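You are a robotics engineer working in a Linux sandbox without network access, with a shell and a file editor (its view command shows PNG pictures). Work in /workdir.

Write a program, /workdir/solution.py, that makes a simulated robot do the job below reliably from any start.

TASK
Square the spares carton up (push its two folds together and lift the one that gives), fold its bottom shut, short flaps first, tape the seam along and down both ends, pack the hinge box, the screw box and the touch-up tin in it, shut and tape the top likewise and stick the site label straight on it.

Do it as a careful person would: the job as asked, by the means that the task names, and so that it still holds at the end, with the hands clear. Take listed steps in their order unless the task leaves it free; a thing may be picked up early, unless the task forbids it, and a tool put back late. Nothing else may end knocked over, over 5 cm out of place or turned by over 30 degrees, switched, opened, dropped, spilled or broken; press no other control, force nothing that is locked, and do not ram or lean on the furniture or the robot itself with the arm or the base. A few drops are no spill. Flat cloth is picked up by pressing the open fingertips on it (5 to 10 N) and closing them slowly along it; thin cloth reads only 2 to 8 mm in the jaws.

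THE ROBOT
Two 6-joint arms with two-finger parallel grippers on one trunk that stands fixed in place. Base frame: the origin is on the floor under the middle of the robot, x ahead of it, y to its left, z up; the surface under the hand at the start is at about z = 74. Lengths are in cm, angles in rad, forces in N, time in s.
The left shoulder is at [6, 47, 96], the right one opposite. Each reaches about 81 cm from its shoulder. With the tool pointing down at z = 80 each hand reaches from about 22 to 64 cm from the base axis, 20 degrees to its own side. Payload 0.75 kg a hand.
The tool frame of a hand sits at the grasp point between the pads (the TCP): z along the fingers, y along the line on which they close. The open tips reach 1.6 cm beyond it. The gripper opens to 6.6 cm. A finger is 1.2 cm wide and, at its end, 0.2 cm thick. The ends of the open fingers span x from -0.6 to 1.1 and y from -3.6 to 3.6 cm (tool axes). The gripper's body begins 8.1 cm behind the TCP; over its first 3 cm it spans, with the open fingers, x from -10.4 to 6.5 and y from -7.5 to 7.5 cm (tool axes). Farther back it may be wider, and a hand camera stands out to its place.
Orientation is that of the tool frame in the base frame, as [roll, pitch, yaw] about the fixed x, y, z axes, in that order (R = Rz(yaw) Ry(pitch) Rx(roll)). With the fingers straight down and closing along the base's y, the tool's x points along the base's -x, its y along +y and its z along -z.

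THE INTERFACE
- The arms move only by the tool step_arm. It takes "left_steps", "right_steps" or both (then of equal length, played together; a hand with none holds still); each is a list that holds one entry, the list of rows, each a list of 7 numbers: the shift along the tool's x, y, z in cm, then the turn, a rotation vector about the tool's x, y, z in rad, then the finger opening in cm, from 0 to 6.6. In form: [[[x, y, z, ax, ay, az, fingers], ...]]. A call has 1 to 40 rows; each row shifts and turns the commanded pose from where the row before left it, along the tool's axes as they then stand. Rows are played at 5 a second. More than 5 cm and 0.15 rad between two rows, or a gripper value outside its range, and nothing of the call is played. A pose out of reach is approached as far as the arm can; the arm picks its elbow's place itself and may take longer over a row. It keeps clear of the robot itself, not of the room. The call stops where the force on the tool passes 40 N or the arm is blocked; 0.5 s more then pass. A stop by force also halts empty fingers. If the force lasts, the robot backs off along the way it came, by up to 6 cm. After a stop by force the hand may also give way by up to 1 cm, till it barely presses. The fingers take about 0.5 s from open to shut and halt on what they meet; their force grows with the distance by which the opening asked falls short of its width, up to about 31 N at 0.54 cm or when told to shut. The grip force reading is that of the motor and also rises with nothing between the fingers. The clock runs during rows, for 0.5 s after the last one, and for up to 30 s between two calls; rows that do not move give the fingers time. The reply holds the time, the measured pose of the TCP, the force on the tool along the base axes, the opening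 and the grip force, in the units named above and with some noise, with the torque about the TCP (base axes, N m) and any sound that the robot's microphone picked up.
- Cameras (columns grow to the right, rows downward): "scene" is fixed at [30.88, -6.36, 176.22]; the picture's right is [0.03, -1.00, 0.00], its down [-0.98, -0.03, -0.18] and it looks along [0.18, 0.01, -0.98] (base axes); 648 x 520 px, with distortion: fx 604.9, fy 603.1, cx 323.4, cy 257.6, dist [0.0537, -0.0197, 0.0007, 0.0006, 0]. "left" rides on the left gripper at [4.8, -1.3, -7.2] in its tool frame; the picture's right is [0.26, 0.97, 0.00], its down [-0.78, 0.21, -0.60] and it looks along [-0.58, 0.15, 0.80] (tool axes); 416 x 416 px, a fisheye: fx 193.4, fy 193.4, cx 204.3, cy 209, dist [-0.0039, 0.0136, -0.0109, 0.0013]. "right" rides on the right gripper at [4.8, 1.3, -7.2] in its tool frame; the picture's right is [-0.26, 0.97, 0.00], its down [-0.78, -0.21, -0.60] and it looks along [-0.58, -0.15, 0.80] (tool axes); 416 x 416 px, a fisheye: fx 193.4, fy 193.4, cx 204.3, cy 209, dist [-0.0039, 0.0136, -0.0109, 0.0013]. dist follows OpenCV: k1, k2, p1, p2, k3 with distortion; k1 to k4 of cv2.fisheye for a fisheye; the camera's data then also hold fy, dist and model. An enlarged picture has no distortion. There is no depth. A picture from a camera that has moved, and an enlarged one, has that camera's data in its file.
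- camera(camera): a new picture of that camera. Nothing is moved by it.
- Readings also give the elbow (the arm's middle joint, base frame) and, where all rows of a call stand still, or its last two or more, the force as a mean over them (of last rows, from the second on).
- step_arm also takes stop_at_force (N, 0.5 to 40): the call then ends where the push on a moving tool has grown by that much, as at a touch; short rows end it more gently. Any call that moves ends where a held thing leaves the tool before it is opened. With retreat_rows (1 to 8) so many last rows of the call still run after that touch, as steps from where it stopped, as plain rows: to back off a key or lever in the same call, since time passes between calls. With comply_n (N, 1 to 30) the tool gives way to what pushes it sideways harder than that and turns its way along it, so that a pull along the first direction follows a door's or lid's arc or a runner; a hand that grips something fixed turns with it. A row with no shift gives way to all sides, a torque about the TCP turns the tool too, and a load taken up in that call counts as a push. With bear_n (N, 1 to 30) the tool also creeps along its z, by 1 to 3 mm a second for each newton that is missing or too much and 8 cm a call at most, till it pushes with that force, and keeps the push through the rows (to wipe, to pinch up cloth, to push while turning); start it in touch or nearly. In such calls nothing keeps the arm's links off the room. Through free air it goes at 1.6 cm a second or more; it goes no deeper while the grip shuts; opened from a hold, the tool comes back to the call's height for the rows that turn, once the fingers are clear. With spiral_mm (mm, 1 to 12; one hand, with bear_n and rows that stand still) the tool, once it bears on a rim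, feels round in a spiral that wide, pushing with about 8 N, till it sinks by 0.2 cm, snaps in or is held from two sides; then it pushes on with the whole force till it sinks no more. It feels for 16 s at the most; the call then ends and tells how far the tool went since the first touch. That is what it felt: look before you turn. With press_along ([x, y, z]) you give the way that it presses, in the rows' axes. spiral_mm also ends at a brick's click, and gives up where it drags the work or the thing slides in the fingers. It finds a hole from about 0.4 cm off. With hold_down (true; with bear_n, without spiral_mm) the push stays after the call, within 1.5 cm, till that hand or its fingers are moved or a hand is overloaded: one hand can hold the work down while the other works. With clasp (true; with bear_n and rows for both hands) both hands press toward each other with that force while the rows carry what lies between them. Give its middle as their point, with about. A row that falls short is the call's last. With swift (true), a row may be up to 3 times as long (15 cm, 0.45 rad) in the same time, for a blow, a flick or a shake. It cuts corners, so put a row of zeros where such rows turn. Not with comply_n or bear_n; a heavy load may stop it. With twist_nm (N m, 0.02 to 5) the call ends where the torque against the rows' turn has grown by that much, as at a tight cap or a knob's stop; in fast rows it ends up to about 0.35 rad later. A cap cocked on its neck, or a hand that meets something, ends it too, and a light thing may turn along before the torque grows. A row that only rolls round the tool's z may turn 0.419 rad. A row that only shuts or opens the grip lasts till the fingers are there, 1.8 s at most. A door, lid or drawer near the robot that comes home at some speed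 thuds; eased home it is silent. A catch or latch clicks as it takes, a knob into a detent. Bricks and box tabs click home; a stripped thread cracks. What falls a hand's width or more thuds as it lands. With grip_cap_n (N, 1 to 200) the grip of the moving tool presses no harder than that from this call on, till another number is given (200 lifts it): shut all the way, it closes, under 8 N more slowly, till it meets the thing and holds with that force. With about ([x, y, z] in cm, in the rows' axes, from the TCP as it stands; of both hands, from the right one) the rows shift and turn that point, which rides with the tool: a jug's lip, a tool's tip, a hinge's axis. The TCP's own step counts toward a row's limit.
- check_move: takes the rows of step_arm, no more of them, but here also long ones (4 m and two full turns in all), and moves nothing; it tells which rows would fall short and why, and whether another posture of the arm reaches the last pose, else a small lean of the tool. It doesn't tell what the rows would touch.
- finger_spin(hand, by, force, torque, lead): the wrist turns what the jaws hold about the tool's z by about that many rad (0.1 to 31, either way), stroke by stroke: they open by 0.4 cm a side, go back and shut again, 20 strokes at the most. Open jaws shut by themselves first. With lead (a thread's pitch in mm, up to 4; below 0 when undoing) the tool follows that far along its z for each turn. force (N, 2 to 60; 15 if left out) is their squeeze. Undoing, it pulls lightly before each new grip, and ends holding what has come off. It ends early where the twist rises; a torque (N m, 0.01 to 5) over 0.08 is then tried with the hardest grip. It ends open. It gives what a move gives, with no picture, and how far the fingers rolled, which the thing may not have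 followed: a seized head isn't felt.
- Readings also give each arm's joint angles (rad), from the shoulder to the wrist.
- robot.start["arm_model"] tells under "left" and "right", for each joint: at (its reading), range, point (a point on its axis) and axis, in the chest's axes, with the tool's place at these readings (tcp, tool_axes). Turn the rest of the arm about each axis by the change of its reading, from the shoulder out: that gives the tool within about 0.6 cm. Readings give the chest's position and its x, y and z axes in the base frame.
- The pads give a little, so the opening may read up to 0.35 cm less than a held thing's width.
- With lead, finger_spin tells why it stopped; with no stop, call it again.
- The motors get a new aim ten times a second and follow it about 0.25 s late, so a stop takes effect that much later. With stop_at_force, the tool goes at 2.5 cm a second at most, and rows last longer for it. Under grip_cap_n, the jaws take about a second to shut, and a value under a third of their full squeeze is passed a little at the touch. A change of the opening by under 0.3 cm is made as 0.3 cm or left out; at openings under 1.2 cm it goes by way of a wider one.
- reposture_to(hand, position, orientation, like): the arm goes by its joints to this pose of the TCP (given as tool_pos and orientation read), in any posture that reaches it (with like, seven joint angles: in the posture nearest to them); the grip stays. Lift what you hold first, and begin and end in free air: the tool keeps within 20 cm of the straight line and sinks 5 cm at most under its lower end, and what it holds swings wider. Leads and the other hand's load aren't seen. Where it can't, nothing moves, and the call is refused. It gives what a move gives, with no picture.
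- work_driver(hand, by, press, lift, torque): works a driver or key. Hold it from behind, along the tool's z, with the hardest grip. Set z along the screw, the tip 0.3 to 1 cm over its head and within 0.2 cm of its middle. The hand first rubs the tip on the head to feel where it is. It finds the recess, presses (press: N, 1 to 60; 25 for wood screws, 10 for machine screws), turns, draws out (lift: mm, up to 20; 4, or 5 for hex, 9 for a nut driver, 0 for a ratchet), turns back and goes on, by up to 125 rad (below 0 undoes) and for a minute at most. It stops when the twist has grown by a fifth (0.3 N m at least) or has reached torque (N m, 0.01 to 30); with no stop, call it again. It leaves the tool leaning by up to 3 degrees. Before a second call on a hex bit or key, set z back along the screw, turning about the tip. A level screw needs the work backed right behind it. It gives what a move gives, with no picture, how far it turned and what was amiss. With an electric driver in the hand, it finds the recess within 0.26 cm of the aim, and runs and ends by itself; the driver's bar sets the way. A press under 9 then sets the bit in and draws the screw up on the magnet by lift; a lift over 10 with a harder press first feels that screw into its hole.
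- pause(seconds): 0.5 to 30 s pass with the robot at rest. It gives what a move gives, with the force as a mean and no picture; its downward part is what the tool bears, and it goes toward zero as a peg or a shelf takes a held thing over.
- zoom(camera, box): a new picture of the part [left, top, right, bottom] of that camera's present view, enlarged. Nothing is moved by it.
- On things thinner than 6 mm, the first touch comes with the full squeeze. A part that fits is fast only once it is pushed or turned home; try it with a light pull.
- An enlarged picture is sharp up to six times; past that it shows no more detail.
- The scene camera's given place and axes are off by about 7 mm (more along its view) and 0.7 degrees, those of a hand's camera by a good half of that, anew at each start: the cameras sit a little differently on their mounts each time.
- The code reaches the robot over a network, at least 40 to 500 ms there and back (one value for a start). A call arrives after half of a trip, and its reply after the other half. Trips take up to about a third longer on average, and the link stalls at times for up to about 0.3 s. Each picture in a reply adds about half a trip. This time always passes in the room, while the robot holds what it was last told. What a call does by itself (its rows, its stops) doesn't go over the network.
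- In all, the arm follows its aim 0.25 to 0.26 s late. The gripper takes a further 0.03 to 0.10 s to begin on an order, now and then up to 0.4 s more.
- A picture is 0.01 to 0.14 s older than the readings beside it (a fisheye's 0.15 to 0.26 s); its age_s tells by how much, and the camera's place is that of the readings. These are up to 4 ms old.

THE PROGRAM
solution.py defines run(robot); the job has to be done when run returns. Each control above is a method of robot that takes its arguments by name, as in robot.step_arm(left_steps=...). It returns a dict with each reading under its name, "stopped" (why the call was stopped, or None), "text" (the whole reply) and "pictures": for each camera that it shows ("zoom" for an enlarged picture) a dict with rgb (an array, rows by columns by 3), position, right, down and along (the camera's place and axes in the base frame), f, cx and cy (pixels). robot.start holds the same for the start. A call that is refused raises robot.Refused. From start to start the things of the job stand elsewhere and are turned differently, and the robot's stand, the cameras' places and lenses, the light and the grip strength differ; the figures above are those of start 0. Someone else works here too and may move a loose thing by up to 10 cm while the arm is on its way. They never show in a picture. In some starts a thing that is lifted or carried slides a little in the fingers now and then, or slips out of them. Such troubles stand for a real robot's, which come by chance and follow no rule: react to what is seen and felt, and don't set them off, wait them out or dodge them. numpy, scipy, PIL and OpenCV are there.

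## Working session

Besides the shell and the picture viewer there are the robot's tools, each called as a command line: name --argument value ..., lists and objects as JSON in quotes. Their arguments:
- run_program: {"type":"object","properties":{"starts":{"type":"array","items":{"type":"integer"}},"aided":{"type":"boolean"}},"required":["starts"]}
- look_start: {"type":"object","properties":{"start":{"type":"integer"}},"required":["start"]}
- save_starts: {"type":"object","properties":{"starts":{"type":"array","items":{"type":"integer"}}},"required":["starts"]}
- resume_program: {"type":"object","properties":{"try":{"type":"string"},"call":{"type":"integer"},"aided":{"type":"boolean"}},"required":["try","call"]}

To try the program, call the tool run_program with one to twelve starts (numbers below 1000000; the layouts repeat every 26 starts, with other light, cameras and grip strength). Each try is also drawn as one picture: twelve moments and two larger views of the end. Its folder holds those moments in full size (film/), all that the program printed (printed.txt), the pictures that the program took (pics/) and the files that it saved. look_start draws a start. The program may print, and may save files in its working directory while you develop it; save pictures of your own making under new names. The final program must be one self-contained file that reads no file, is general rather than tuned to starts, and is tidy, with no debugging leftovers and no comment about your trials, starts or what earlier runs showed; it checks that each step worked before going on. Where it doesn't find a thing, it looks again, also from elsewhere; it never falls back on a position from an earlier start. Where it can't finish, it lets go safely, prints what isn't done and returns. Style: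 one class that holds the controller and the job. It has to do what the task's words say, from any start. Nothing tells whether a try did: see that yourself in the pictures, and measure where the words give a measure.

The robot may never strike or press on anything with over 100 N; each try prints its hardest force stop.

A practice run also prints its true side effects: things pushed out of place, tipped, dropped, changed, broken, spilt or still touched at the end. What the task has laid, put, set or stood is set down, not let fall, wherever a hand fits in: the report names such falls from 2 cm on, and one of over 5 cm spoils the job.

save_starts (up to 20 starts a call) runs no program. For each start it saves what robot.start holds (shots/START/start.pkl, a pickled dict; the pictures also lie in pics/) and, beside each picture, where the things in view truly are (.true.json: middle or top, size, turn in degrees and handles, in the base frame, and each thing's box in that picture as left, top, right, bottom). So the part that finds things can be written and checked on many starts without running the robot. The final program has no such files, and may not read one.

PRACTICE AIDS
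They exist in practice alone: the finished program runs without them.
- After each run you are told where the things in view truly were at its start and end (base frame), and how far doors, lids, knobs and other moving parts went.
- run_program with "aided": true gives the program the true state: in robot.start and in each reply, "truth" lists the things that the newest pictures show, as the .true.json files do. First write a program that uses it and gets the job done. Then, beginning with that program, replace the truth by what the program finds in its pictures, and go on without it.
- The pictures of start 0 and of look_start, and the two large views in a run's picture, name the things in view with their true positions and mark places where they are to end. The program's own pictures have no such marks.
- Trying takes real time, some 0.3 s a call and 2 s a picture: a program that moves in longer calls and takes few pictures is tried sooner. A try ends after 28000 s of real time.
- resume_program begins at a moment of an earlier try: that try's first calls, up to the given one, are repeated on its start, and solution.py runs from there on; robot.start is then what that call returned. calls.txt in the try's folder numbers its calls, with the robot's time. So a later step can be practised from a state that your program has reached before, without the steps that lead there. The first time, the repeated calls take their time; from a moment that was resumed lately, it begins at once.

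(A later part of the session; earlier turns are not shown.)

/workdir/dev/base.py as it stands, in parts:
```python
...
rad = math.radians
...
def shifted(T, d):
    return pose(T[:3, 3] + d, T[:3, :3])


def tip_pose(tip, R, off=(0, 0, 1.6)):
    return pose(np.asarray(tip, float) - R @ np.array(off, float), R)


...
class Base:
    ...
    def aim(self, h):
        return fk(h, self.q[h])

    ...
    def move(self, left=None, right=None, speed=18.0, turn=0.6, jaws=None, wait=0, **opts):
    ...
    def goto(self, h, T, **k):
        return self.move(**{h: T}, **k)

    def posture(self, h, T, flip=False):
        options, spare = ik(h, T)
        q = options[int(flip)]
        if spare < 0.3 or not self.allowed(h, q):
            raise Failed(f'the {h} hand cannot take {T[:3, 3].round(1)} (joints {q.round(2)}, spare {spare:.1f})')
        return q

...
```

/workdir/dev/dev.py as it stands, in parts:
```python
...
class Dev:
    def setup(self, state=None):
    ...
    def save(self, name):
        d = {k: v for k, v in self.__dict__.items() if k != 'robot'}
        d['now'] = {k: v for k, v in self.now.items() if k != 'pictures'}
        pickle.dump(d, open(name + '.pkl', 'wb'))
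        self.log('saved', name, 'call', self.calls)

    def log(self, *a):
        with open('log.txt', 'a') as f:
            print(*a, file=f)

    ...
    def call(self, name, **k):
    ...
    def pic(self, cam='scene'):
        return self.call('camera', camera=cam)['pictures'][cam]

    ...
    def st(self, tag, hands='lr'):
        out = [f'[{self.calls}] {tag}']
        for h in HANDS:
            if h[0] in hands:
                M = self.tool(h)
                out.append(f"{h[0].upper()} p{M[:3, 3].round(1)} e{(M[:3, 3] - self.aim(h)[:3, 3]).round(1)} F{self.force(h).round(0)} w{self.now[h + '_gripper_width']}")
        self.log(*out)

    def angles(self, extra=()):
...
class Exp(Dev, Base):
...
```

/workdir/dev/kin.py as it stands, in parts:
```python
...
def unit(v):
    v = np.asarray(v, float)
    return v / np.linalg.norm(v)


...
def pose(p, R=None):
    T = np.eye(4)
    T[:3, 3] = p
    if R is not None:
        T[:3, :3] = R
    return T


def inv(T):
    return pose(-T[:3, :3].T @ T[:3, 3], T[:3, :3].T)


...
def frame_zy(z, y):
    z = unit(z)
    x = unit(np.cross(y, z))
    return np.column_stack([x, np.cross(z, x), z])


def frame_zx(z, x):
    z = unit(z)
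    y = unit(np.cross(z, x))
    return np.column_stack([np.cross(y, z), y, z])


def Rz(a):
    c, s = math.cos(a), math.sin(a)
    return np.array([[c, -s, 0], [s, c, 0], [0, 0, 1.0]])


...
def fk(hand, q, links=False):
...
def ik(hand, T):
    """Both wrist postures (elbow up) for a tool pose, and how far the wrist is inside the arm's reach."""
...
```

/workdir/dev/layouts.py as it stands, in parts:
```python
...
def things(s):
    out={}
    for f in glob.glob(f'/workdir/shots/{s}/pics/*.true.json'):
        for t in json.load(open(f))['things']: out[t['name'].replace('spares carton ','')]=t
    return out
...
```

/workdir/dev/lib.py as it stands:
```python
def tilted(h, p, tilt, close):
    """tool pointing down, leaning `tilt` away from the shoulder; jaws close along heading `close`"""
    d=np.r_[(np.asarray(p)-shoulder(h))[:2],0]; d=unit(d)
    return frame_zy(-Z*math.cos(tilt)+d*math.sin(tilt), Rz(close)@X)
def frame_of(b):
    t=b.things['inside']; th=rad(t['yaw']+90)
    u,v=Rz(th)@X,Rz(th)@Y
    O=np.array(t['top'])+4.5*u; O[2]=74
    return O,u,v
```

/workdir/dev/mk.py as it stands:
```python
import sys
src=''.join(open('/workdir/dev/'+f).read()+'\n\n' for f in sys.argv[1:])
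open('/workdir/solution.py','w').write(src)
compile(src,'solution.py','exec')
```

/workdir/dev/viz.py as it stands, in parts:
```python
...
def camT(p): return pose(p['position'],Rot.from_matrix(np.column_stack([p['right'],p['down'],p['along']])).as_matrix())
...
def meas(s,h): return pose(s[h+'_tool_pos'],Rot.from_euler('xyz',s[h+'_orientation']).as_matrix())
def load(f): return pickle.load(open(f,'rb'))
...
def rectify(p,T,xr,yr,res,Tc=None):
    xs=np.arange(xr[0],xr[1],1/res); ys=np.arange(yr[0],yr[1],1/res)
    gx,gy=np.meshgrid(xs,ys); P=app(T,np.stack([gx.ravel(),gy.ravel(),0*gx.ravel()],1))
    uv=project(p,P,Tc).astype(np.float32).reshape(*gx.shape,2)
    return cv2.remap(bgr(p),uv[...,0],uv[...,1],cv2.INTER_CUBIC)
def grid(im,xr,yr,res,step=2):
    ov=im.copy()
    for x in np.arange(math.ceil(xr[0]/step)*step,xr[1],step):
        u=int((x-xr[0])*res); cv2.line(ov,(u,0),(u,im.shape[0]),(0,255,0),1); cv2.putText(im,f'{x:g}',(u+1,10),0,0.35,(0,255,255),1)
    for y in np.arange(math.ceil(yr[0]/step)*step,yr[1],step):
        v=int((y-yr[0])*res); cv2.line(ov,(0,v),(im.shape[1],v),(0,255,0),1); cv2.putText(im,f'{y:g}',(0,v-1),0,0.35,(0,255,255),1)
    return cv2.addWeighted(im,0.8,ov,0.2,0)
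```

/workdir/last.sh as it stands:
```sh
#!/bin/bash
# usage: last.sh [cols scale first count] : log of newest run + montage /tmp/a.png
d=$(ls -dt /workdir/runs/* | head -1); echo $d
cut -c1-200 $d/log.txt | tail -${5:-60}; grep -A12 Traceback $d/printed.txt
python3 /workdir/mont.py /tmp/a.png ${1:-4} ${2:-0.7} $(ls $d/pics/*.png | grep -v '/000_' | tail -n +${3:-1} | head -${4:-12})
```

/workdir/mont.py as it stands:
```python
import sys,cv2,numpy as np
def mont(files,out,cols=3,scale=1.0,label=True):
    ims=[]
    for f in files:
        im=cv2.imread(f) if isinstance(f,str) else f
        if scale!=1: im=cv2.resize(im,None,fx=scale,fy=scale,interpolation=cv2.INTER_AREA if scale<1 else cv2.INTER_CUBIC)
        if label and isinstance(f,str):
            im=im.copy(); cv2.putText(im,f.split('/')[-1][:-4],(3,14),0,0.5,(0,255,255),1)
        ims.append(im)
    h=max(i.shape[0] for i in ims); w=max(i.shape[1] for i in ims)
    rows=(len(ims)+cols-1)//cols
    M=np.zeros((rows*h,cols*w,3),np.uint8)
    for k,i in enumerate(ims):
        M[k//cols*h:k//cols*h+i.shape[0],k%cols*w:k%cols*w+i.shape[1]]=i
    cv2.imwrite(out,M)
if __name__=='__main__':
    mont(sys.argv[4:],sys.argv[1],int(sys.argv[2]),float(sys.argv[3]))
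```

resume_program --try "010_start26" --call 22 --aided true

```text
start 26: the program crashed; ended at 93 s after 42 calls; force stops 2, the hardest at 44 N; side effects: none; picture: runs/013_start26/film.png
truly, at the start (base frame, cm): spares carton middle [50.0, -11.5, 74.2], turned -90.0 degrees; hinge box middle [45.9, 22.0, 75.8], turned -91.0 degrees; spares carton inside top [45.5, -11.5, 82.8], turned -90.0 degrees; screw box middle [46.3, 9.3, 75.9], turned -115.0 degrees; touch-up tin middle [33.6, 8.6, 76.0], turned -113.0 degrees; site label middle [60.5, 13.0, 81.5], turned -90.0 degrees; spares carton back bottom flap middle [40.6, -28.5, 75.2], turned to 0.0 degrees (shut 90.0, open 0.0); spares carton back wall middle [50.0, -28.5, 75.2], turned to 178.0 degrees (shut 90.0, open 0.0); spares carton front bottom flap middle [40.6, -11.5, 74.2], turned to 0.0 degrees (shut 90.0, open 0.0); spares carton left bottom flap middle [41.0, -8.0, 74.9], turned to 0.0 degrees (shut 90.0, open 0.0); spares carton left wall middle [50.0, -8.0, 74.9], turned to 2.0 degrees (shut 90.0, open 0.0); spares carton back top flap middle [59.4, -28.5, 75.2], turned to 0.0 degrees (shut 90.0, open 0.0); spares carton front top flap middle [59.4, -11.5, 74.2], turned to 0.0 degrees (shut 90.0, open 0.0); spares carton left top flap middle [59.0, -8.0, 74.9], turned to 0.0 degrees (shut 90.0, open 0.0); label feeder middle [63.1, 13.0, 77.7], turned -90.0 degrees; red tape gun middle [50.9, -53.3, 76.9], turned 5.0 degrees
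truly, at the end (base frame, cm): hinge box middle [53.9, 36.2, 75.8], turned -90.0 degrees; spares carton inside top [42.0, -4.9, 82.8], turned -99.0 degrees; screw box middle [43.2, 39.1, 75.9], turned -115.0 degrees; touch-up tin middle [35.2, 39.1, 76.0], turned -115.0 degrees; site label middle [60.8, 13.3, 81.5], turned -93.0 degrees; spares carton left wall middle [47.0, -2.1, 74.9], turned to 2.0 degrees (shut 90.0, open 0.0); spares carton left top flap middle [55.8, -3.5, 74.9], turned to 0.1 degrees (shut 90.0, open 0.0); spares carton left bottom flap middle [38.1, -0.7, 74.9], turned to -0.1 degrees (shut 90.0, open 0.0); spares carton back wall middle [43.8, -22.4, 75.2], turned to 178.0 degrees (shut 90.0, open 0.0); label feeder middle [63.2, 13.0, 77.7], turned -90.0 degrees; spares carton front top flap middle [55.7, -7.0, 74.2], turned to 0.2 degrees (shut 90.0, open 0.0); spares carton back bottom flap middle [34.5, -20.9, 75.2], turned to 0.1 degrees (shut 90.0, open 0.0); spares carton front bottom flap middle [37.1, -4.1, 74.2], turned to 0.5 degrees (shut 90.0, open 0.0); spares carton back top flap middle [53.1, -23.8, 75.1], turned to 0.2 degrees (shut 90.0, open 0.0); red tape gun middle [50.9, -53.3, 76.9], turned 5.0 degrees
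truly, parts that move: spares carton back bottom flap turns from 90 (shut) to 0 (open) degrees: 0 at the start, 0 to 0.1 on the way, 0.1 at the end; spares carton back wall turns from 90 (shut) to 0 (open) degrees: 178 at the start, 177.9 to 178 on the way, 178 at the end; spares carton front bottom flap turns from 90 (shut) to 0 (open) degrees: 0 at the start, 0 to 0.5 on the way, 0.5 at the end; spares carton left bottom flap turns from 90 (shut) to 0 (open) degrees: 0 at the start, -0.1 to 0 on the way, -0.1 at the end; spares carton left wall turns from 90 (shut) to 0 (open) degrees: 2 at the start, 2 to 2.1 on the way, 2 at the end; spares carton back top flap turns from 90 (shut) to 0 (open) degrees: 0 at the start, 0 to 0.2 on the way, 0.2 at the end; spares carton front top flap turns from 90 (shut) to 0 (open) degrees: 0 at the start, 0 to 0.2 on the way, 0.2 at the end; spares carton left top flap turns from 90 (shut) to 0 (open) degrees: 0 at the start, 0 to 0.1 on the way, 0.1 at the end
Traceback (most recent call last):
  File "solution.py", line 389, in run
    b.move(left=left(13-d,0.1,aL),right=right(-30-(-d),0.2,aR),speed=3); b.st(f'push {d}')
    ~~~~~~^^^^^^^^^^^^^^^^^^^^^^^^^^^^^^^^^^^^^^^^^^^^^^^^^^^^^^^^^^^^^
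  File "solution.py", line 224, in move
    paths = self.plan(keys, speed, turn)
  File "solution.py", line 199, in plan
    qs.append(q0 + (goal - q0) * j / n if goal.ndim == 1 else self.solve(h, blend(A, goal, j / n), qs[-1]))
                                                              ~~~~~~~~~~^^^^^^^^^^^^^^^^^^^^^^^^^^^^^^^^^^
  File "solution.py", line 184, in solve
    raise Failed(f'the {h} hand cannot reach {T[:3, 3].round(1)} (joints {q.round(2)}, spare {spare:.1f})')
<run_path>.Failed: the left hand cannot reach [48.1  4.5 75.6] (joints [ 0.81  1.38  0.2  -0.07  1.62  2.23], spare -0.2)
```

```bash
cd /workdir; ./last.sh 4 0.7 2 8
```

```text
/workdir/runs/013_start26
--- variant 35 0
[25] down L p[45.1  5.7 75.8] e[-0.2 -0.1  0. ] F[-6.  5.  4.] w3.98 R p[ 40.6 -40.2  75.8] e[ 0.  -0.4 -0. ] F[1. 0. 2.] w4.0
[26] push 2 L p[46.5  4.3 75.9] e[1.5 2.  0.1] F[-8. 18. 10.] w4.06 R p[ 41.  -38.5  75.7] e[ 0.1 -2.2 -0.1] F[ -8. -13.   5.] w4.01
      bbf=0.0 fbf=0.0 lbf=0.0 btf=0.0 ftf=0.0 ltf=0.0 bw=178.0 lw=2.0 | spares carton [44.5, -8.9, 74.2] y-97.0 t0 | inside [40.1, -8.4, 82.8] y-97.0 tNone
  NOTE 28 stopped in row 3 (left hand): the force on the tool passed its limit at 44 N (the readings are from after the stop); the commanded pose is now the measured one
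[28] push 4 L p[46.8  4.1 76. ] e[0. 0. 0.] F[ 7. -4.  2.] w3.98 R p[ 41.3 -38.6  75.7] e[0. 0. 0.] F[ 2.  1. -0.] w4.0
      bbf=0.0 fbf=0.0 lbf=0.0 btf=0.0 ftf=0.0 ltf=0.0 bw=178.0 lw=2.0 | spares carton [44.8, -9.0, 74.2] y-97.0 t0 | inside [40.4, -8.5, 82.8] y-97.0 tNone
[30] lift L p[48.3  5.7 76. ] e[1.4 1.6 0. ] F[5. 5. 7.] w4.02 R p[ 41.4 -36.8  78.5] e[ 0.3 -2.5 -0.1] F[ -2. -12.  -4.] w3.98
      bbf=0.0 fbf=0.0 lbf=0.0 btf=0.0 ftf=0.0 ltf=0.0 bw=177.9 lw=2.1 | spares carton [45.9, -7.5, 75.0] y-99.0 t4 | inside [41.6, -6.2, 83.7] y-99.0 tNone
--- variant 10 -10
[38] down L p[47.5  7.3 75.9] e[-0.3  0.2  0.1] F[-6.  6.  7.] w3.95 R p[ 40.5 -37.1  75.7] e[-0.4  0.   0.1] F[-2.  0. 14.] w4.01
[39] push 2 L p[48.8  5.6 75.9] e[1.5 1.9 0.1] F[-7. 14.  4.] w4.0 R p[ 41.  -36.7  75.8] e[-0.4 -3.   0.1] F[-19. -19.  19.] w3.83
      bbf=0.0 fbf=0.0 lbf=0.0 btf=0.0 ftf=0.0 ltf=0.0 bw=178.0 lw=2.0 | spares carton [46.0, -7.2, 74.2] y-99.0 t0 | inside [41.6, -6.4, 82.9] y-99.0 tNone
  NOTE 41 stopped in row 3 (right hand): the force on the tool passed its limit at 40 N (the readings are from after the stop); the commanded pose is now the measured one
[41] push 4 L p[49.4  5.5 75.9] e[0. 0. 0.] F[ 9. -7.  3.] w3.98 R p[ 41.  -36.7  75.8] e[0. 0. 0.] F[-4.  0.  8.] w3.89
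      bbf=0.0 fbf=0.0 lbf=0.0 btf=0.0 ftf=0.0 ltf=0.0 bw=178.0 lw=2.0 | inside [42.0, -6.5, 82.8] y-100.0 tNone
[43] lift L p[50.5  6.9 76. ] e[1.2 1.4 0. ] F[ 6. -0.  4.] w3.98 R p[ 42.3 -34.9  78.3] e[ 0.5 -3.1 -0.1] F[ -1. -15.  -3.] w4.0
      bbf=0.0 fbf=0.0 lbf=0.0 btf=0.0 ftf=0.0 ltf=0.0 bw=178.0 lw=2.0 | inside [43.2, -4.6, 83.4] y-100.0 tNone
--- variant 10 8
[51] down L p[48.5  8.5 75.9] e[-0.1  0.1  0.1] F[1. 2. 3.] w3.98 R p[ 41.2 -36.6  75.7] e[-0.3 -0.1 -0.2] F[-1. -1.  2.] w4.0
[52] push 2 L p[49.8  7.2 75.9] e[1.7 2.3 0.1] F[-10.  18.   6.] w3.95 R p[ 42.3 -35.1  75.6] e[ 0.3 -2.1 -0.3] F[ -8. -13.   3.] w4.01
      bbf=0.0 fbf=0.0 lbf=0.0 btf=0.1 ftf=-0.0 ltf=0.0 bw=178.0 lw=2.0 | inside [42.8, -5.0, 83.0] y-100.0 tNone
[54] push 4 L p[51.3  7.3 75.9] e[3.6 4.4 0.1] F[-9. 24.  8.] w4.03 R p[ 43.  -34.8  75.6] e[ 0.6 -3.8 -0.3] F[-12. -20.   7.] w4.02
      bbf=0.0 fbf=0.0 lbf=0.0 btf=0.1 ftf=-0.0 ltf=0.0 bw=178.0 lw=2.0 | inside [44.0, -4.8, 83.0] y-101.0 tNone
[56] lift L p[51.3  7.3 75.9] e[3.6 4.4 0.1] F[-10.  23.   7.] w4.03 R p[ 43.1 -34.7  78.5] e[ 0.8 -3.7 -0.2] F[ -4. -17.  -4.] w4.02
      bbf=0.0 fbf=0.0 lbf=0.0 btf=0.1 ftf=-0.0 ltf=0.0 bw=178.0 lw=2.0 | inside [44.2, -4.2, 83.8] y-101.0 tNone
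--- variant -5 -5
[64] down L p[48.4  8.  76. ] e[-0.2  0.   0.3] F[-4.  4.  8.] w3.94 R p[ 41.5 -36.1  75.7] e[-0.1 -0.1 -0.1] F[-2. -0.  5.] w4.01
Traceback (most recent call last):
  File "solution.py", line 389, in run
    b.move(left=left(13-d,0.1,aL),right=right(-30-(-d),0.2,aR),speed=3); b.st(f'push {d}')
    ~~~~~~^^^^^^^^^^^^^^^^^^^^^^^^^^^^^^^^^^^^^^^^^^^^^^^^^^^^^^^^^^^^^
  File "solution.py", line 224, in move
    paths = self.plan(keys, speed, turn)
  File "solution.py", line 199, in plan
    qs.append(q0 + (goal - q0) * j / n if goal.ndim == 1 else self.solve(h, blend(A, goal, j / n), qs[-1]))
                                                              ~~~~~~~~~~^^^^^^^^^^^^^^^^^^^^^^^^^^^^^^^^^^
```

```bash
cd /workdir/dev; cat > e7.py <<'E'
def run(robot):
    b=Exp(robot).setup('/workdir/runs/010_start26/s1.pkl')
    b.sent['right']=shifted(b.sent['right'],-1.9*Z)
    aL,aR=rad(20),rad(28)
    O,u,v=frame_of(b)
    P=lambda a,c,w:O+a*u+c*v+w*Z
    def RL(a): return frame_zx(-Z*math.cos(a)-v*math.sin(a), -v)
    def RR(a): return frame_zx(-Z*math.cos(a)+v*math.sin(a), v)
    def left(vv,w,a,uu=0): return tip_pose(P(uu,vv,w),RL(a),(-0.6,0,1.6))
    def right(vv,w,a): return tip_pose(P(0,vv,w),RR(a),(-0.6,0,1.6))
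    b.move(left=b.posture('left',left(14,8,aL)),right=b.posture('right',right(-31.5,8,aR)),jaws={'right':4,'left':4})
    b.move(left=left(13.6,2,aL),right=right(-31.5,2,aR))
    b.move(left=left(13.6,-0.6,aL),right=right(-31.5,-0.5,aR),speed=3); b.st('down')
    b.move(left=left(12.6,-0.6,aL,-0.8),right=right(-31.5,1,aR),speed=3); b.st('down')
    for w in (0.3,0.5,0.7,0.9):
        b.log('--- w',w)
        b.move(right=right(-31,w,aR),speed=3)
        b.move(right=right(-25.5,w,aR),speed=3); b.st('push'); b.pic('right'); b.angles()
        b.move(right=right(-25.5,w+1.5,aR),speed=3); b.st('lift'); b.pic('left'); b.angles()
        if b.things['left wall']['now']>5: break
        b.move(right=[right(-25.5,w,aR),right(-31,w,aR),right(-31,2,aR)],speed=5)
    b.save('s2')
E
python3 mk.py kin.py base.py dev.py lib.py e7.py
```

```text
(no output)
```

resume_program --try "010_start26" --call 22 --aided true

```text
start 26: the program ran to its end; ended at 58 s after 9 calls; force stops 0; side effects: site carton is still touched; site carton right is still touched; site carton back is still touched; site carton left is still touched; picture: runs/014_start26/film.png
truly, at the start (base frame, cm): spares carton middle [50.0, -11.5, 74.2], turned -90.0 degrees; hinge box middle [45.9, 22.0, 75.8], turned -91.0 degrees; spares carton inside top [45.5, -11.5, 82.8], turned -90.0 degrees; screw box middle [46.3, 9.3, 75.9], turned -115.0 degrees; touch-up tin middle [33.6, 8.6, 76.0], turned -113.0 degrees; site label middle [60.5, 13.0, 81.5], turned -90.0 degrees; spares carton back bottom flap middle [40.6, -28.5, 75.2], turned to 0.0 degrees (shut 90.0, open 0.0); spares carton back wall middle [50.0, -28.5, 75.2], turned to 178.0 degrees (shut 90.0, open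 0.0); spares carton front bottom flap middle [40.6, -11.5, 74.2], turned to 0.0 degrees (shut 90.0, open 0.0); spares carton left bottom flap middle [41.0, -8.0, 74.9], turned to 0.0 degrees (shut 90.0, open 0.0); spares carton left wall middle [50.0, -8.0, 74.9], turned to 2.0 degrees (shut 90.0, open 0.0); spares carton back top flap middle [59.4, -28.5, 75.2], turned to 0.0 degrees (shut 90.0, open 0.0); spares carton front top flap middle [59.4, -11.5, 74.2], turned to 0.0 degrees (shut 90.0, open 0.0); spares carton left top flap middle [59.0, -8.0, 74.9], turned to 0.0 degrees (shut 90.0, open 0.0); label feeder middle [63.1, 13.0, 77.7], turned -90.0 degrees; red tape gun middle [50.9, -53.3, 76.9], turned 5.0 degrees
truly, at the end (base frame, cm): spares carton middle [44.3, -8.4, 74.2], turned -96.0 degrees; hinge box middle [53.9, 36.2, 75.8], turned -90.0 degrees; spares carton inside top [39.9, -8.0, 82.9], turned -96.0 degrees; screw box middle [43.2, 39.1, 75.9], turned -115.0 degrees; site label middle [60.5, 13.0, 81.5], turned -90.0 degrees; spares carton left wall middle [44.7, -4.8, 75.8], turned to 7.8 degrees (shut 90.0, open 0.0); spares carton right wall middle [42.2, -28.8, 75.3], turned to 7.8 degrees (shut 90.0, open 0.0); spares carton right top flap middle [51.2, -29.7, 75.3], turned to -0.0 degrees (shut 90.0, open 0.0); spares carton left top flap middle [53.7, -5.8, 75.7], turned to 0.0 degrees (shut 90.0, open 0.0); spares carton left bottom flap middle [35.8, -3.9, 75.8], turned to 0.0 degrees (shut 90.0, open 0.0); spares carton back wall middle [42.6, -25.2, 76.9], turned to 172.1 degrees (shut 90.0, open 0.0); spares carton right bottom flap middle [33.3, -27.8, 75.4], turned to -0.0 degrees (shut 90.0, open 0.0); spares carton back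 top flap middle [51.9, -26.2, 76.9], turned to 0.0 degrees (shut 90.0, open 0.0); spares carton front top flap middle [53.7, -9.4, 74.2], turned to 0.2 degrees (shut 90.0, open 0.0); spares carton front bottom flap middle [35.0, -7.5, 74.2], turned to 0.0 degrees (shut 90.0, open 0.0); spares carton back bottom flap middle [33.3, -24.2, 76.9], turned to 0.0 degrees (shut 90.0, open 0.0)
truly, parts that move: spares carton back bottom flap turns from 90 (shut) to 0 (open) degrees: 0 at the start, 0 to 0 on the way, 0 at the end; spares carton back wall turns from 90 (shut) to 0 (open) degrees: 178 at the start, 172.1 to 178 on the way, 172.1 at the end; spares carton front bottom flap turns from 90 (shut) to 0 (open) degrees: 0 at the start, 0 to 0 on the way, 0 at the end; spares carton left bottom flap turns from 90 (shut) to 0 (open) degrees: 0 at the start, 0 to 0 on the way, 0 at the end; spares carton left wall turns from 90 (shut) to 0 (open) degrees: 2 at the start, 2 to 7.8 on the way, 7.8 at the end; spares carton back top flap turns from 90 (shut) to 0 (open) degrees: 0 at the start, 0 to 0 on the way, 0 at the end; spares carton front top flap turns from 90 (shut) to 0 (open) degrees: 0 at the start, 0 to 0.2 on the way, 0.2 at the end; spares carton left top flap turns from 90 (shut) to 0 (open) degrees: 0 at the start, 0 to 0 on the way, 0 at the end
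```

```bash
cd /workdir; ./last.sh 4 1 2 8
```

```text
/workdir/runs/014_start26
[25] down L p[44.9  4.5 75.8] e[-0.2  0.   0.7] F[-12.  13.  16.] w3.86 R p[ 40.4 -40.9  75.5] e[-0.  -0.3  0.3] F[-12.  -2.  18.] w3.88
[26] down L p[45.   4.4 75.9] e[0.7 0.9 0.8] F[-4.  8. 17.] w3.86 R p[ 40.7 -40.9  77.1] e[ 0.3 -0.3  0.4] F[ 4.  0. -4.] w4.0
--- w 0.3
[28] push L p[45.6  4.8 75.8] e[1.3 1.2 0.7] F[-1. 10. 16.] w4.0 R p[ 41.9 -38.6  75.9] e[ 0.8 -4.  -0.1] F[ -9. -21.  11.] w4.04
      fbf=0.0 lbf=0.0 rbf=-0.0 btf=0.0 ftf=0.0 ltf=0.0 rtf=-0.0 bw=178.0 lw=2.0 rw=2.0 | spares carton [44.2, -8.4, 74.2] y-96.0 t0 | inside [39.8, -8.0, 82.9] y-96.0 tNone
[30] lift L p[45.6  4.8 75.8] e[1.3 1.3 0.7] F[-3. 10. 14.] w3.98 R p[ 42.2 -38.5  77.6] e[ 1.1 -3.8  0.2] F[  2. -19.  -4.] w4.01
      bbf=0.0 fbf=0.0 lbf=0.0 rbf=-0.0 btf=0.0 ftf=0.2 ltf=0.0 rtf=-0.0 bw=172.2 lw=7.8 rw=7.8 | spares carton [44.3, -8.4, 74.2] y-96.0 t0 | inside [39.9, -8.0, 82.9] y-96.0 tNone
saved s2 call 31
```

```bash
cd /workdir/dev; cat > e8.py <<'E'
def run(robot):
    b=Exp(robot).setup('/workdir/runs/014_start26/s2.pkl')
    O,u,v=frame_of(b)
    P=lambda a,c,w:O+a*u+c*v+w*Z
    def RL(a): return frame_zx(-Z*math.cos(a)-v*math.sin(a), -v)
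    def RR(a): return frame_zx(-Z*math.cos(a)+v*math.sin(a), v)
    def left(vv,w,a,uu=0): return tip_pose(P(uu,vv,w),RL(a),(-0.6,0,1.6))
    def right(vv,w,a): return tip_pose(P(0,vv,w),RR(a),(0.6,0,1.6))
    def arc(ph,sq,dn,a):
        f=rad(ph); return right(-12-17*math.cos(f)+sq,0.4+17*math.sin(f)-dn,rad(a))
    b.move(right=arc(12,0.8,0,28),speed=4); b.st('12'); b.pic('right'); b.angles()
    b.move(right=arc(25,0.3,0.3,28),left=left(13.0,-0.2,rad(40)),speed=4); b.st('25'); b.pic('right'); b.angles()
    for ph in (45,60,75,90):
        b.move(right=arc(ph,0.0,0.8,28),speed=5); b.st(f'{ph}'); b.pic('left' if ph%30 else 'right'); b.angles()
    b.save('s3')
    b.goto('right',shifted(b.aim('right'),-6*v),speed=2); b.st('released'); b.pic(); b.angles()
    b.call('pause',seconds=10); b.pic(); b.angles()
E
python3 mk.py kin.py base.py dev.py lib.py e8.py
```

```text
(no output)
```

resume_program --try "014_start26" --call 31 --aided true

```text
start 26: the program ran to its end; ended at 84 s after 16 calls; force stops 0; side effects: site carton left is still touched; picture: runs/015_start26/film.png
truly, at the start (base frame, cm): spares carton middle [50.0, -11.5, 74.2], turned -90.0 degrees; hinge box middle [45.9, 22.0, 75.8], turned -91.0 degrees; spares carton inside top [45.5, -11.5, 82.8], turned -90.0 degrees; screw box middle [46.3, 9.3, 75.9], turned -115.0 degrees; touch-up tin middle [33.6, 8.6, 76.0], turned -113.0 degrees; site label middle [60.5, 13.0, 81.5], turned -90.0 degrees; spares carton back bottom flap middle [40.6, -28.5, 75.2], turned to 0.0 degrees (shut 90.0, open 0.0); spares carton back wall middle [50.0, -28.5, 75.2], turned to 178.0 degrees (shut 90.0, open 0.0); spares carton front bottom flap middle [40.6, -11.5, 74.2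], turned to 0.0 degrees (shut 90.0, open 0.0); spares carton left bottom flap middle [41.0, -8.0, 74.9], turned to 0.0 degrees (shut 90.0, open 0.0); spares carton left wall middle [50.0, -8.0, 74.9], turned to 2.0 degrees (shut 90.0, open 0.0); spares carton back top flap middle [59.4, -28.5, 75.2], turned to 0.0 degrees (shut 90.0, open 0.0); spares carton front top flap middle [59.4, -11.5, 74.2], turned to 0.0 degrees (shut 90.0, open 0.0); spares carton left top flap middle [59.0, -8.0, 74.9], turned to 0.0 degrees (shut 90.0, open 0.0); label feeder middle [63.1, 13.0, 77.7], turned -90.0 degrees; red tape gun middle [50.9, -53.3, 76.9], turned 5.0 degrees
truly, at the end (base frame, cm): spares carton middle [45.6, -7.9, 74.3], turned -96.0 degrees; hinge box middle [53.9, 36.2, 75.8], turned -90.0 degrees; spares carton inside top [41.1, -7.5, 83.0], turned -96.0 degrees; screw box middle [43.2, 39.1, 75.9], turned -115.0 degrees; site label middle [60.5, 13.0, 81.5], turned -90.0 degrees; spares carton left wall middle [46.1, -3.7, 78.1], turned to 23.1 degrees (shut 90.0, open 0.0); spares carton back wall middle [43.9, -23.5, 81.2], turned to 156.9 degrees (shut 90.0, open 0.0); spares carton left bottom flap middle [37.1, -2.7, 78.1], turned to 0.0 degrees (shut 90.0, open 0.0); spares carton left top flap middle [55.0, -4.7, 78.1], turned to 0.0 degrees (shut 90.0, open 0.0); spares carton back bottom flap middle [34.5, -22.5, 81.2], turned to 0.0 degrees (shut 90.0, open 0.0); spares carton back top flap middle [53.2, -24.5, 81.2], turned to 0.0 degrees (shut 90.0, open 0.0); spares carton right bottom flap middle [34.5, -26.7, 77.4], turned to -0.0 degrees (shut 90.0, open 0.0); spares carton front bottom flap middle [36.3, -6.8, 74.3], turned to 0.3 degrees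 (shut 90.0, open 0.0); spares carton front top flap middle [54.9, -8.9, 74.3], turned to 0.2 degrees (shut 90.0, open 0.0); label feeder middle [63.1, 13.0, 77.7], turned -90.0 degrees; red tape gun middle [50.9, -53.3, 76.9], turned 5.0 degrees
truly, parts that move: spares carton back bottom flap turns from 90 (shut) to 0 (open) degrees: 0 at the start, 0 to 0 on the way, 0 at the end; spares carton back wall turns from 90 (shut) to 0 (open) degrees: 178 at the start, 90.8 to 178 on the way, 156.9 at the end; spares carton front bottom flap turns from 90 (shut) to 0 (open) degrees: 0 at the start, 0 to 0.3 on the way, 0.3 at the end; spares carton left bottom flap turns from 90 (shut) to 0 (open) degrees: 0 at the start, 0 to 0 on the way, 0 at the end; spares carton left wall turns from 90 (shut) to 0 (open) degrees: 2 at the start, 2 to 89.2 on the way, 23.1 at the end; spares carton back top flap turns from 90 (shut) to 0 (open) degrees: 0 at the start, 0 to 0 on the way, 0 at the end; spares carton front top flap turns from 90 (shut) to 0 (open) degrees: 0 at the start, 0 to 0.2 on the way, 0.2 at the end; spares carton left top flap turns from 90 (shut) to 0 (open) degrees: 0 at the start, 0 to 0 on the way, 0 at the end
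```

```bash
cd /workdir; ./last.sh 4 0.8 2 8
```

```text
/workdir/runs/015_start26
[32] 12 L p[45.6  4.8 75.8] e[1.3 1.2 0.7] F[-2.  7. 14.] w3.98 R p[ 41.5 -38.3  79.3] e[ 0.2 -0.9  0.2] F[-1. -4. -4.] w4.0
      bbf=0.0 fbf=0.0 lbf=0.0 rbf=-0.0 btf=0.0 ftf=0.2 ltf=0.0 rtf=-0.0 bw=171.7 lw=8.3 rw=8.3 | spares carton [44.3, -8.5, 74.6] y-96.0 t2 | inside [39.9, -7.7, 83.3] y-96.0 tNone
[34] 25 L p[46.2  5.6 75.7] e[0.4 0.6 0.3] F[1. 1. 5.] w3.98 R p[ 41.6 -37.3  82.6] e[ 0.2 -0.6  0.2] F[-1. -4. -5.] w4.0
      bbf=0.0 fbf=0.0 lbf=0.0 rbf=-0.0 btf=0.0 ftf=0.2 ltf=0.0 rtf=-0.0 bw=173.5 lw=6.5 rw=6.5 | spares carton [44.9, -7.8, 76.0] y-96.0 t7 | inside [40.6, -6.3, 84.7] y-96.0 tNone
[36] 45 L p[46.4  5.9 75.7] e[0.6 0.8 0.2] F[1. 3. 5.] w3.98 R p[ 42.2 -35.3  86.8] e[ 0.5 -1.7  0.1] F[-1. -5. -4.] w4.0
      bbf=0.0 fbf=0.0 lbf=0.0 rbf=-0.0 btf=0.0 ftf=0.2 ltf=0.0 rtf=-0.0 bw=151.9 lw=28.1 rw=28.1 | spares carton [45.6, -7.7, 75.5] y-97.0 t5 | inside [41.3, -6.5, 84.2] y-97.0 tNone
[38] 60 L p[46.4  5.9 75.7] e[0.6 0.8 0.3] F[0. 2. 5.] w3.98 R p[ 42.3 -30.8  89.5] e[ 0.2 -0.6  0.1] F[ 0. -3. -4.] w4.0
      bbf=0.0 fbf=0.0 lbf=0.0 rbf=-0.0 btf=0.0 ftf=0.2 ltf=0.0 rtf=-0.0 bw=125.7 lw=54.3 rw=54.3 | spares carton [45.6, -7.8, 74.6] y-97.0 t0 | inside [41.2, -7.3, 83.3] y-97.0 tNone
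[40] 75 L p[46.4  5.9 75.7] e[0.6 0.8 0.3] F[1. 2. 4.] w3.98 R p[ 42.9 -26.9  91.2] e[ 0.4 -0.8  0.1] F[-6. -5.  5.] w4.0
      bbf=0.0 fbf=0.0 lbf=0.0 rbf=-0.0 btf=0.0 ftf=0.2 ltf=0.0 rtf=-0.0 bw=109.2 lw=70.8 rw=70.8 | spares carton [45.6, -7.9, 74.4] y-97.0 t1 | inside [41.1, -7.5, 83.1] y-97.0 tNone
[42] 90 L p[46.4  5.9 75.7] e[0.6 0.9 0.2] F[0. 3. 4.] w3.98 R p[ 43.6 -21.8  92.3] e[ 0.6 -0.1  0.6] F[-3. -3. 13.] w4.01
      bbf=0.0 fbf=0.0 lbf=0.0 rbf=-0.0 btf=0.0 ftf=0.2 ltf=0.0 rtf=-0.0 bw=90.8 lw=89.2 rw=89.2 | spares carton [45.6, -7.9, 74.5] y-97.0 t1 | inside [41.1, -7.6, 83.1] y-97.0 tNone
saved s3 call 43
[44] released L p[46.4  5.9 75.7] e[0.6 0.8 0.3] F[-0.  4.  6.] w3.98 R p[ 42.3 -27.8  91.7] e[-0.1 -0.1  0. ] F[ 5.  1. -1.] w4.0
      bbf=0.0 fbf=0.3 lbf=0.0 rbf=-0.0 btf=0.0 ftf=0.2 ltf=0.0 rtf=-0.0 bw=156.9 lw=23.1 rw=23.1 | spares carton [45.6, -7.9, 74.3] y-96.0 t1 | inside [41.2, -7.5, 83.0] y-96.0 tNone
      bbf=0.0 fbf=0.3 lbf=0.0 rbf=-0.0 btf=0.0 ftf=0.2 ltf=0.0 rtf=-0.0 bw=156.9 lw=23.1 rw=23.1 | spares carton [45.6, -7.9, 74.3] y-96.0 t1 | inside [41.1, -7.5, 83.0] y-96.0 tNone
```

View /tmp/a.png

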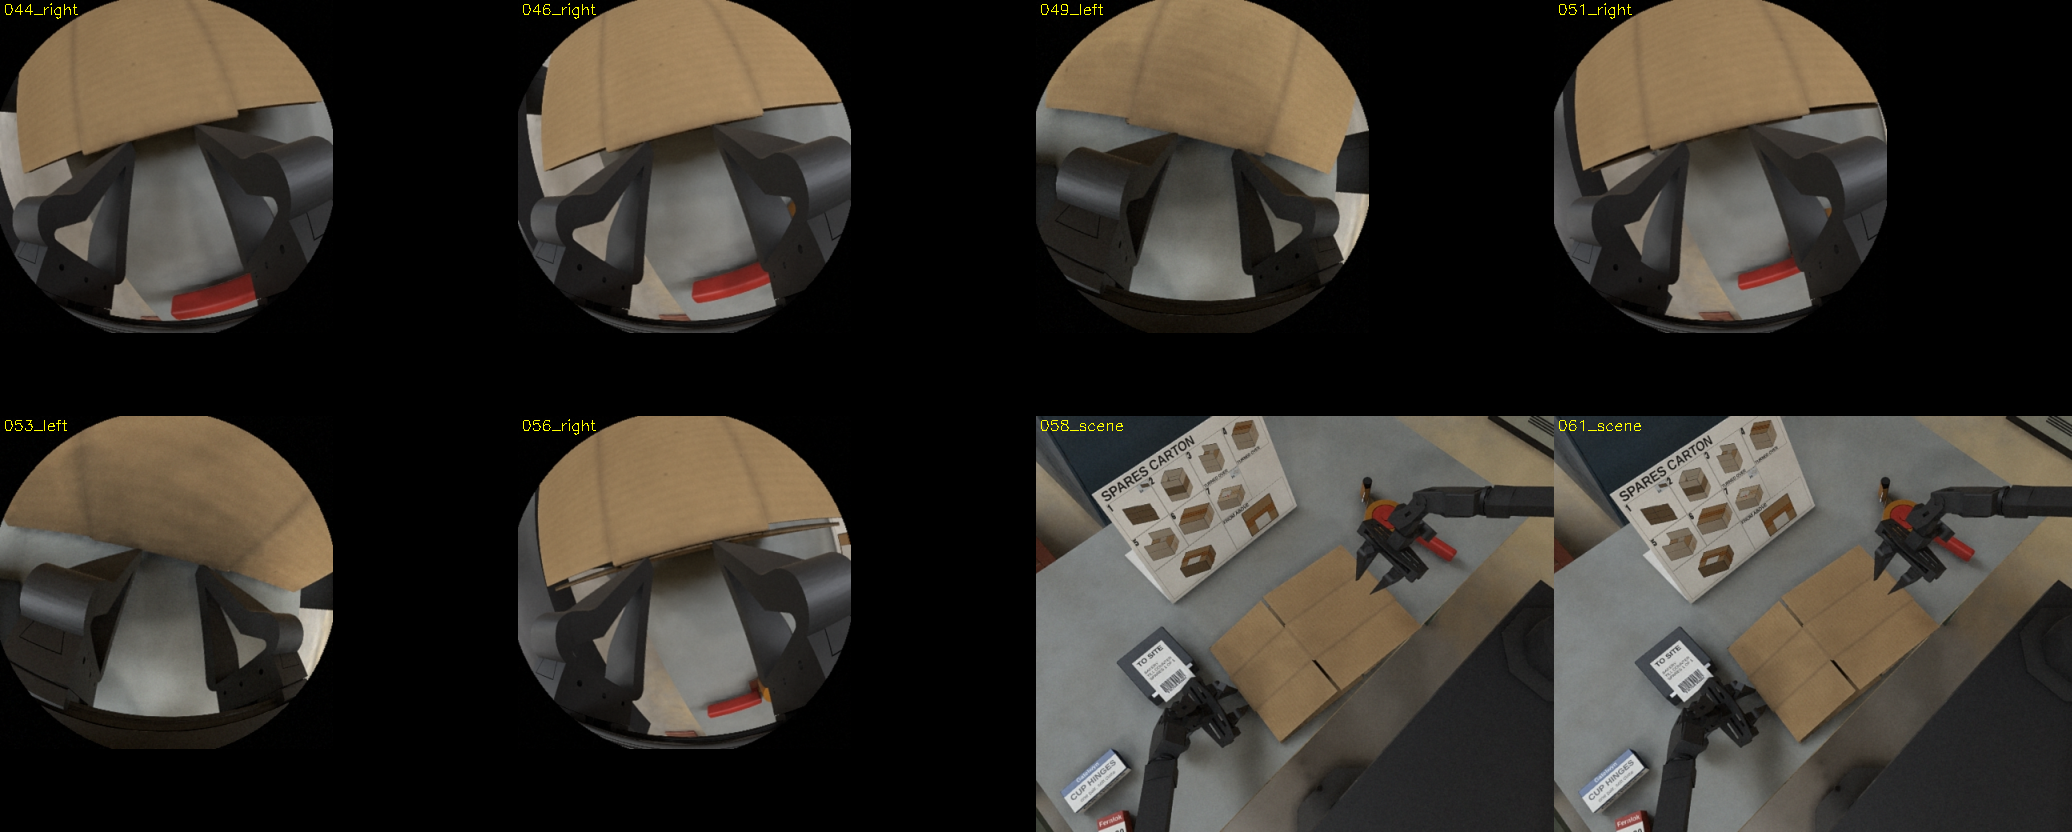

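```bash
cd /workdir
cd dev; cat > e9.py <<'E'
def run(robot):
    b=Exp(robot).setup('/workdir/runs/010_start26/s1.pkl')
    b.sent['right']=shifted(b.sent['right'],-1.9*Z)
    def view(cam_at,target,up):
        # put the fisheye's optical axis through target
        Rc=np.column_stack([[-0.26,0.97,0.0],[-0.78,-0.21,-0.60],[-0.58,-0.15,0.80]]); Rc=Rot.from_matrix(Rc).as_matrix()
        z=unit(np.array(target)-cam_at); W=frame_zy(z,up)
        R=W@Rc.T
        return pose(np.array(cam_at)-R@np.array([4.8,1.3,-7.2]),R)
    for c,t,dn in (([56,-52,98],[56,-53,77],-X),([63,-51,94],[62,-52,77],-X),([60,-38,92],[61,-51,77],Y),([55,-66,92],[61,-51,77],-Y),([45,-54,98],[45,-54,77],-X)):
        best=None
        for d in (dn,-dn,np.cross(Z,dn),-np.cross(Z,dn)):
            for fl in (False,):
                try:
                    T=view(np.array(c,float),t,d); q=b.posture('right',T,fl)
                    cost=np.abs(q-b.q['right']).sum()
                    if best is None or cost<best[0]: best=(cost,q)
                except Failed as e: pass
        if best is None: b.log('none',c); continue
        b.move(right=shifted(b.aim('right'),(100-b.aim('right')[2,3])*Z*0.3))
        b.move(right=best[1],wait=2); b.st('view','r'); b.pic('right')
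        b.call('zoom',camera='right',box=[128,128,288,288])
E
python3 mk.py kin.py base.py dev.py lib.py e9.py
```

```text
(no output)
```

resume_program --try "010_start26" --call 22 --aided true

```text
start 26: the program crashed; ended at 51 s after 8 calls; force stops 0; side effects: none; picture: runs/016_start26/film.png
truly, at the start (base frame, cm): spares carton middle [50.0, -11.5, 74.2], turned -90.0 degrees; hinge box middle [45.9, 22.0, 75.8], turned -91.0 degrees; spares carton inside top [45.5, -11.5, 82.8], turned -90.0 degrees; screw box middle [46.3, 9.3, 75.9], turned -115.0 degrees; touch-up tin middle [33.6, 8.6, 76.0], turned -113.0 degrees; site label middle [60.5, 13.0, 81.5], turned -90.0 degrees; spares carton back bottom flap middle [40.6, -28.5, 75.2], turned to 0.0 degrees (shut 90.0, open 0.0); spares carton back wall middle [50.0, -28.5, 75.2], turned to 178.0 degrees (shut 90.0, open 0.0); spares carton front bottom flap middle [40.6, -11.5, 74.2], turned to 0.0 degrees (shut 90.0, open 0.0); spares carton left bottom flap middle [41.0, -8.0, 74.9], turned to 0.0 degrees (shut 90.0, open 0.0); spares carton left wall middle [50.0, -8.0, 74.9], turned to 2.0 degrees (shut 90.0, open 0.0); spares carton back top flap middle [59.4, -28.5, 75.2], turned to 0.0 degrees (shut 90.0, open 0.0); spares carton front top flap middle [59.4, -11.5, 74.2], turned to 0.0 degrees (shut 90.0, open 0.0); spares carton left top flap middle [59.0, -8.0, 74.9], turned to 0.0 degrees (shut 90.0, open 0.0); label feeder middle [63.1, 13.0, 77.7], turned -90.0 degrees; red tape gun middle [50.9, -53.3, 76.9], turned 5.0 degrees
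truly, at the end (base frame, cm): spares carton middle [43.7, -9.1, 74.2], turned -96.0 degrees; hinge box middle [53.9, 36.2, 75.8], turned -90.0 degrees; spares carton inside top [39.3, -8.6, 82.8], turned -96.0 degrees; screw box middle [43.2, 39.1, 75.9], turned -115.0 degrees; touch-up tin middle [35.2, 39.1, 76.0], turned -115.0 degrees; site label middle [60.5, 13.0, 81.5], turned -90.0 degrees; red tape gun middle [50.9, -53.3, 76.9], turned 5.0 degrees; spares carton right top flap middle [50.7, -30.3, 74.5], turned to -0.0 degrees (shut 90.0, open 0.0); label feeder middle [63.1, 13.0, 77.7], turned -90.0 degrees; spares carton back top flap middle [51.5, -26.9, 75.2], turned to 0.0 degrees (shut 90.0, open 0.0); spares carton right wall middle [41.8, -29.5, 74.5], turned to 2.0 degrees (shut 90.0, open 0.0); spares carton back wall middle [42.1, -26.0, 75.2], turned to 178.0 degrees (shut 90.0, open 0.0); carton leaflet middle [84.9, -20.0, 87.3], turned -90.0 degrees; spares carton right bottom flap middle [32.8, -28.6, 74.5], turned to -0.0 degrees (shut 90.0, open 0.0); spares carton back bottom flap middle [32.8, -25.1, 75.2], turned to 0.0 degrees (shut 90.0, open 0.0); spares carton front top flap middle [53.1, -10.0, 74.2], turned to 0.0 degrees (shut 90.0, open 0.0)
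truly, parts that move: spares carton back bottom flap turns from 90 (shut) to 0 (open) degrees: 0 at the start, 0 to 0 on the way, 0 at the end; spares carton back wall turns from 90 (shut) to 0 (open) degrees: 178 at the start, 178 to 178 on the way, 178 at the end; spares carton front bottom flap turns from 90 (shut) to 0 (open) degrees: 0 at the start, 0 to 0 on the way, 0 at the end; spares carton left bottom flap turns from 90 (shut) to 0 (open) degrees: 0 at the start, 0 to 0 on the way, 0 at the end; spares carton left wall turns from 90 (shut) to 0 (open) degrees: 2 at the start, 2 to 2 on the way, 2 at the end; spares carton back top flap turns from 90 (shut) to 0 (open) degrees: 0 at the start, 0 to 0 on the way, 0 at the end; spares carton front top flap turns from 90 (shut) to 0 (open) degrees: 0 at the start, 0 to 0 on the way, 0 at the end; spares carton left top flap turns from 90 (shut) to 0 (open) degrees: 0 at the start, 0 to 0 on the way, 0 at the end
Traceback (most recent call last):
  File "solution.py", line 391, in run
    b.move(right=shifted(b.aim('right'),(100-b.aim('right')[2,3])*Z*0.3))
    ~~~~~~^^^^^^^^^^^^^^^^^^^^^^^^^^^^^^^^^^^^^^^^^^^^^^^^^^^^^^^^^^^^^^^
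  File "solution.py", line 224, in move
    paths = self.plan(keys, speed, turn)
  File "solution.py", line 199, in plan
    qs.append(q0 + (goal - q0) * j / n if goal.ndim == 1 else self.solve(h, blend(A, goal, j / n), qs[-1]))
                                                              ~~~~~~~~~~^^^^^^^^^^^^^^^^^^^^^^^^^^^^^^^^^^
  File "solution.py", line 184, in solve
    raise Failed(f'the {h} hand cannot reach {T[:3, 3].round(1)} (joints {q.round(2)}, spare {spare:.1f})')
<run_path>.Failed: the right hand cannot reach [ 62.5 -51.2  89.7] (joints [-0.26  1.11  0.38  0.57  1.83  1.17], spare 0.2)
```

```bash
cd /workdir; ./last.sh 4 0.8 2 10
```

```text
/workdir/runs/016_start26
[24] view R p[ 56.1 -52.5  88.9] e[ 0.1 -0.4 -0.4] F[-9.  3. -0.] w6.6
[28] view R p[ 62.7 -51.4  85.2] e[ 0.3 -0.2 -0.1] F[ 0. -1.  2.] w6.6
Traceback (most recent call last):
  File "solution.py", line 391, in run
    b.move(right=shifted(b.aim('right'),(100-b.aim('right')[2,3])*Z*0.3))
    ~~~~~~^^^^^^^^^^^^^^^^^^^^^^^^^^^^^^^^^^^^^^^^^^^^^^^^^^^^^^^^^^^^^^^
  File "solution.py", line 224, in move
    paths = self.plan(keys, speed, turn)
  File "solution.py", line 199, in plan
    qs.append(q0 + (goal - q0) * j / n if goal.ndim == 1 else self.solve(h, blend(A, goal, j / n), qs[-1]))
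                                                              ~~~~~~~~~~^^^^^^^^^^^^^^^^^^^^^^^^^^^^^^^^^^
```

View /tmp/a.png

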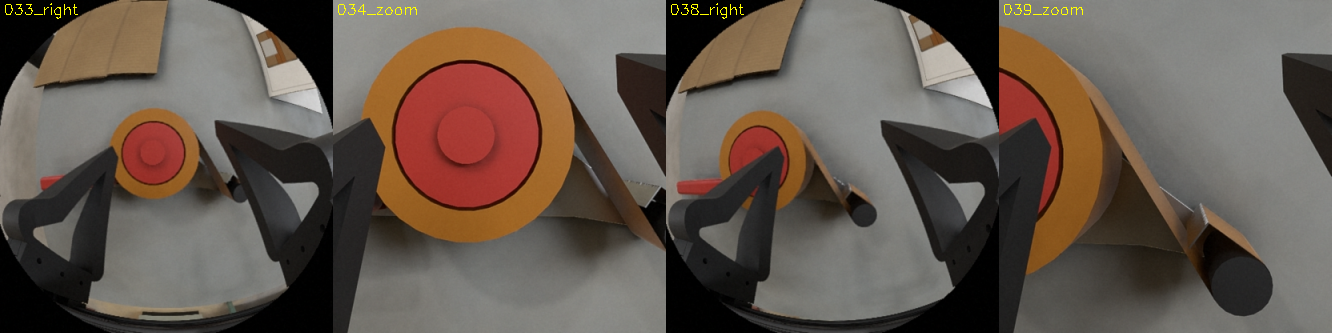

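```bash
cd /workdir/dev; cat > /tmp/g.py <<'E'
import sys; sys.path.insert(0,'/workdir/dev')
from viz import *
def truecam(d,h):
    M=meas(d['now'],h); q=np.delete(d['now'][h+'_joint angles'],2); q=min(ik(h,M)[0],key=lambda a:abs(a-q).sum())
    return fk(h,q+d['dq'][h])@inv(M)@camT(d['pic'])
out=[]
for f in sorted(glob.glob('/workdir/runs/016_start26/dump/*right.pkl')):
    d=load(f)
    for z in (79.3,):
        G=pose([50.9,-53.3,z],Rz(math.radians(5))@np.diag([1,-1,-1]))
        im=rectify(d['pic'],G,(-17,18),(-9,9),24,truecam(d,'right')); out.append(grid(im,(-17,18),(-9,9),24))
import pickle
s=pickle.load(open('/workdir/shots/0/start.pkl','rb')); p=s['pictures']['scene']
G=pose([50.9,-53.3,78],Rz(math.radians(5))@np.diag([1,-1,-1]))
out.append(grid(rectify(p,G,(-17,18),(-9,9),24),(-17,18),(-9,9),24))
s=pickle.load(open('/workdir/shots/15/start.pkl','rb')); p=s['pictures']['scene']
G=pose([46,-48,78],Rz(math.radians(31))@np.diag([1,-1,-1]))
out.append(grid(rectify(p,G,(-17,18),(-9,9),24),(-17,18),(-9,9),24))
mont(out,'/tmp/a.png',2,1)
E
python3 /tmp/g.py; grep -h -A30 '"red tape gun"' /workdir/shots/15/pics/000_scene.true.json | tr -d ' \n' | cut -c1-400
```

```text
{"time_s":0.0,"things":[{"name":"hingebox","centre":[44.3,14.7,75.8],"size":[11.5,5.2,3.6],"yaw":9.0,"tilt":0,"foot_top_z":[74.0,77.6],"box":[154,220,202,307]},{"name":"sparescartoninside","top":[42.6,-7.9,82.8],"size":[22.8,15.8],"yaw":-85.0},{"name":"screwbox","centre":[46.6,26.7,75.9],"size":[4.8,7.2,3.8],"yaw":173.0,"tilt":0,"foot_top_z":[74.0,77.8],"box":[75,223,126,267]},{"name":"touch-uptin
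```

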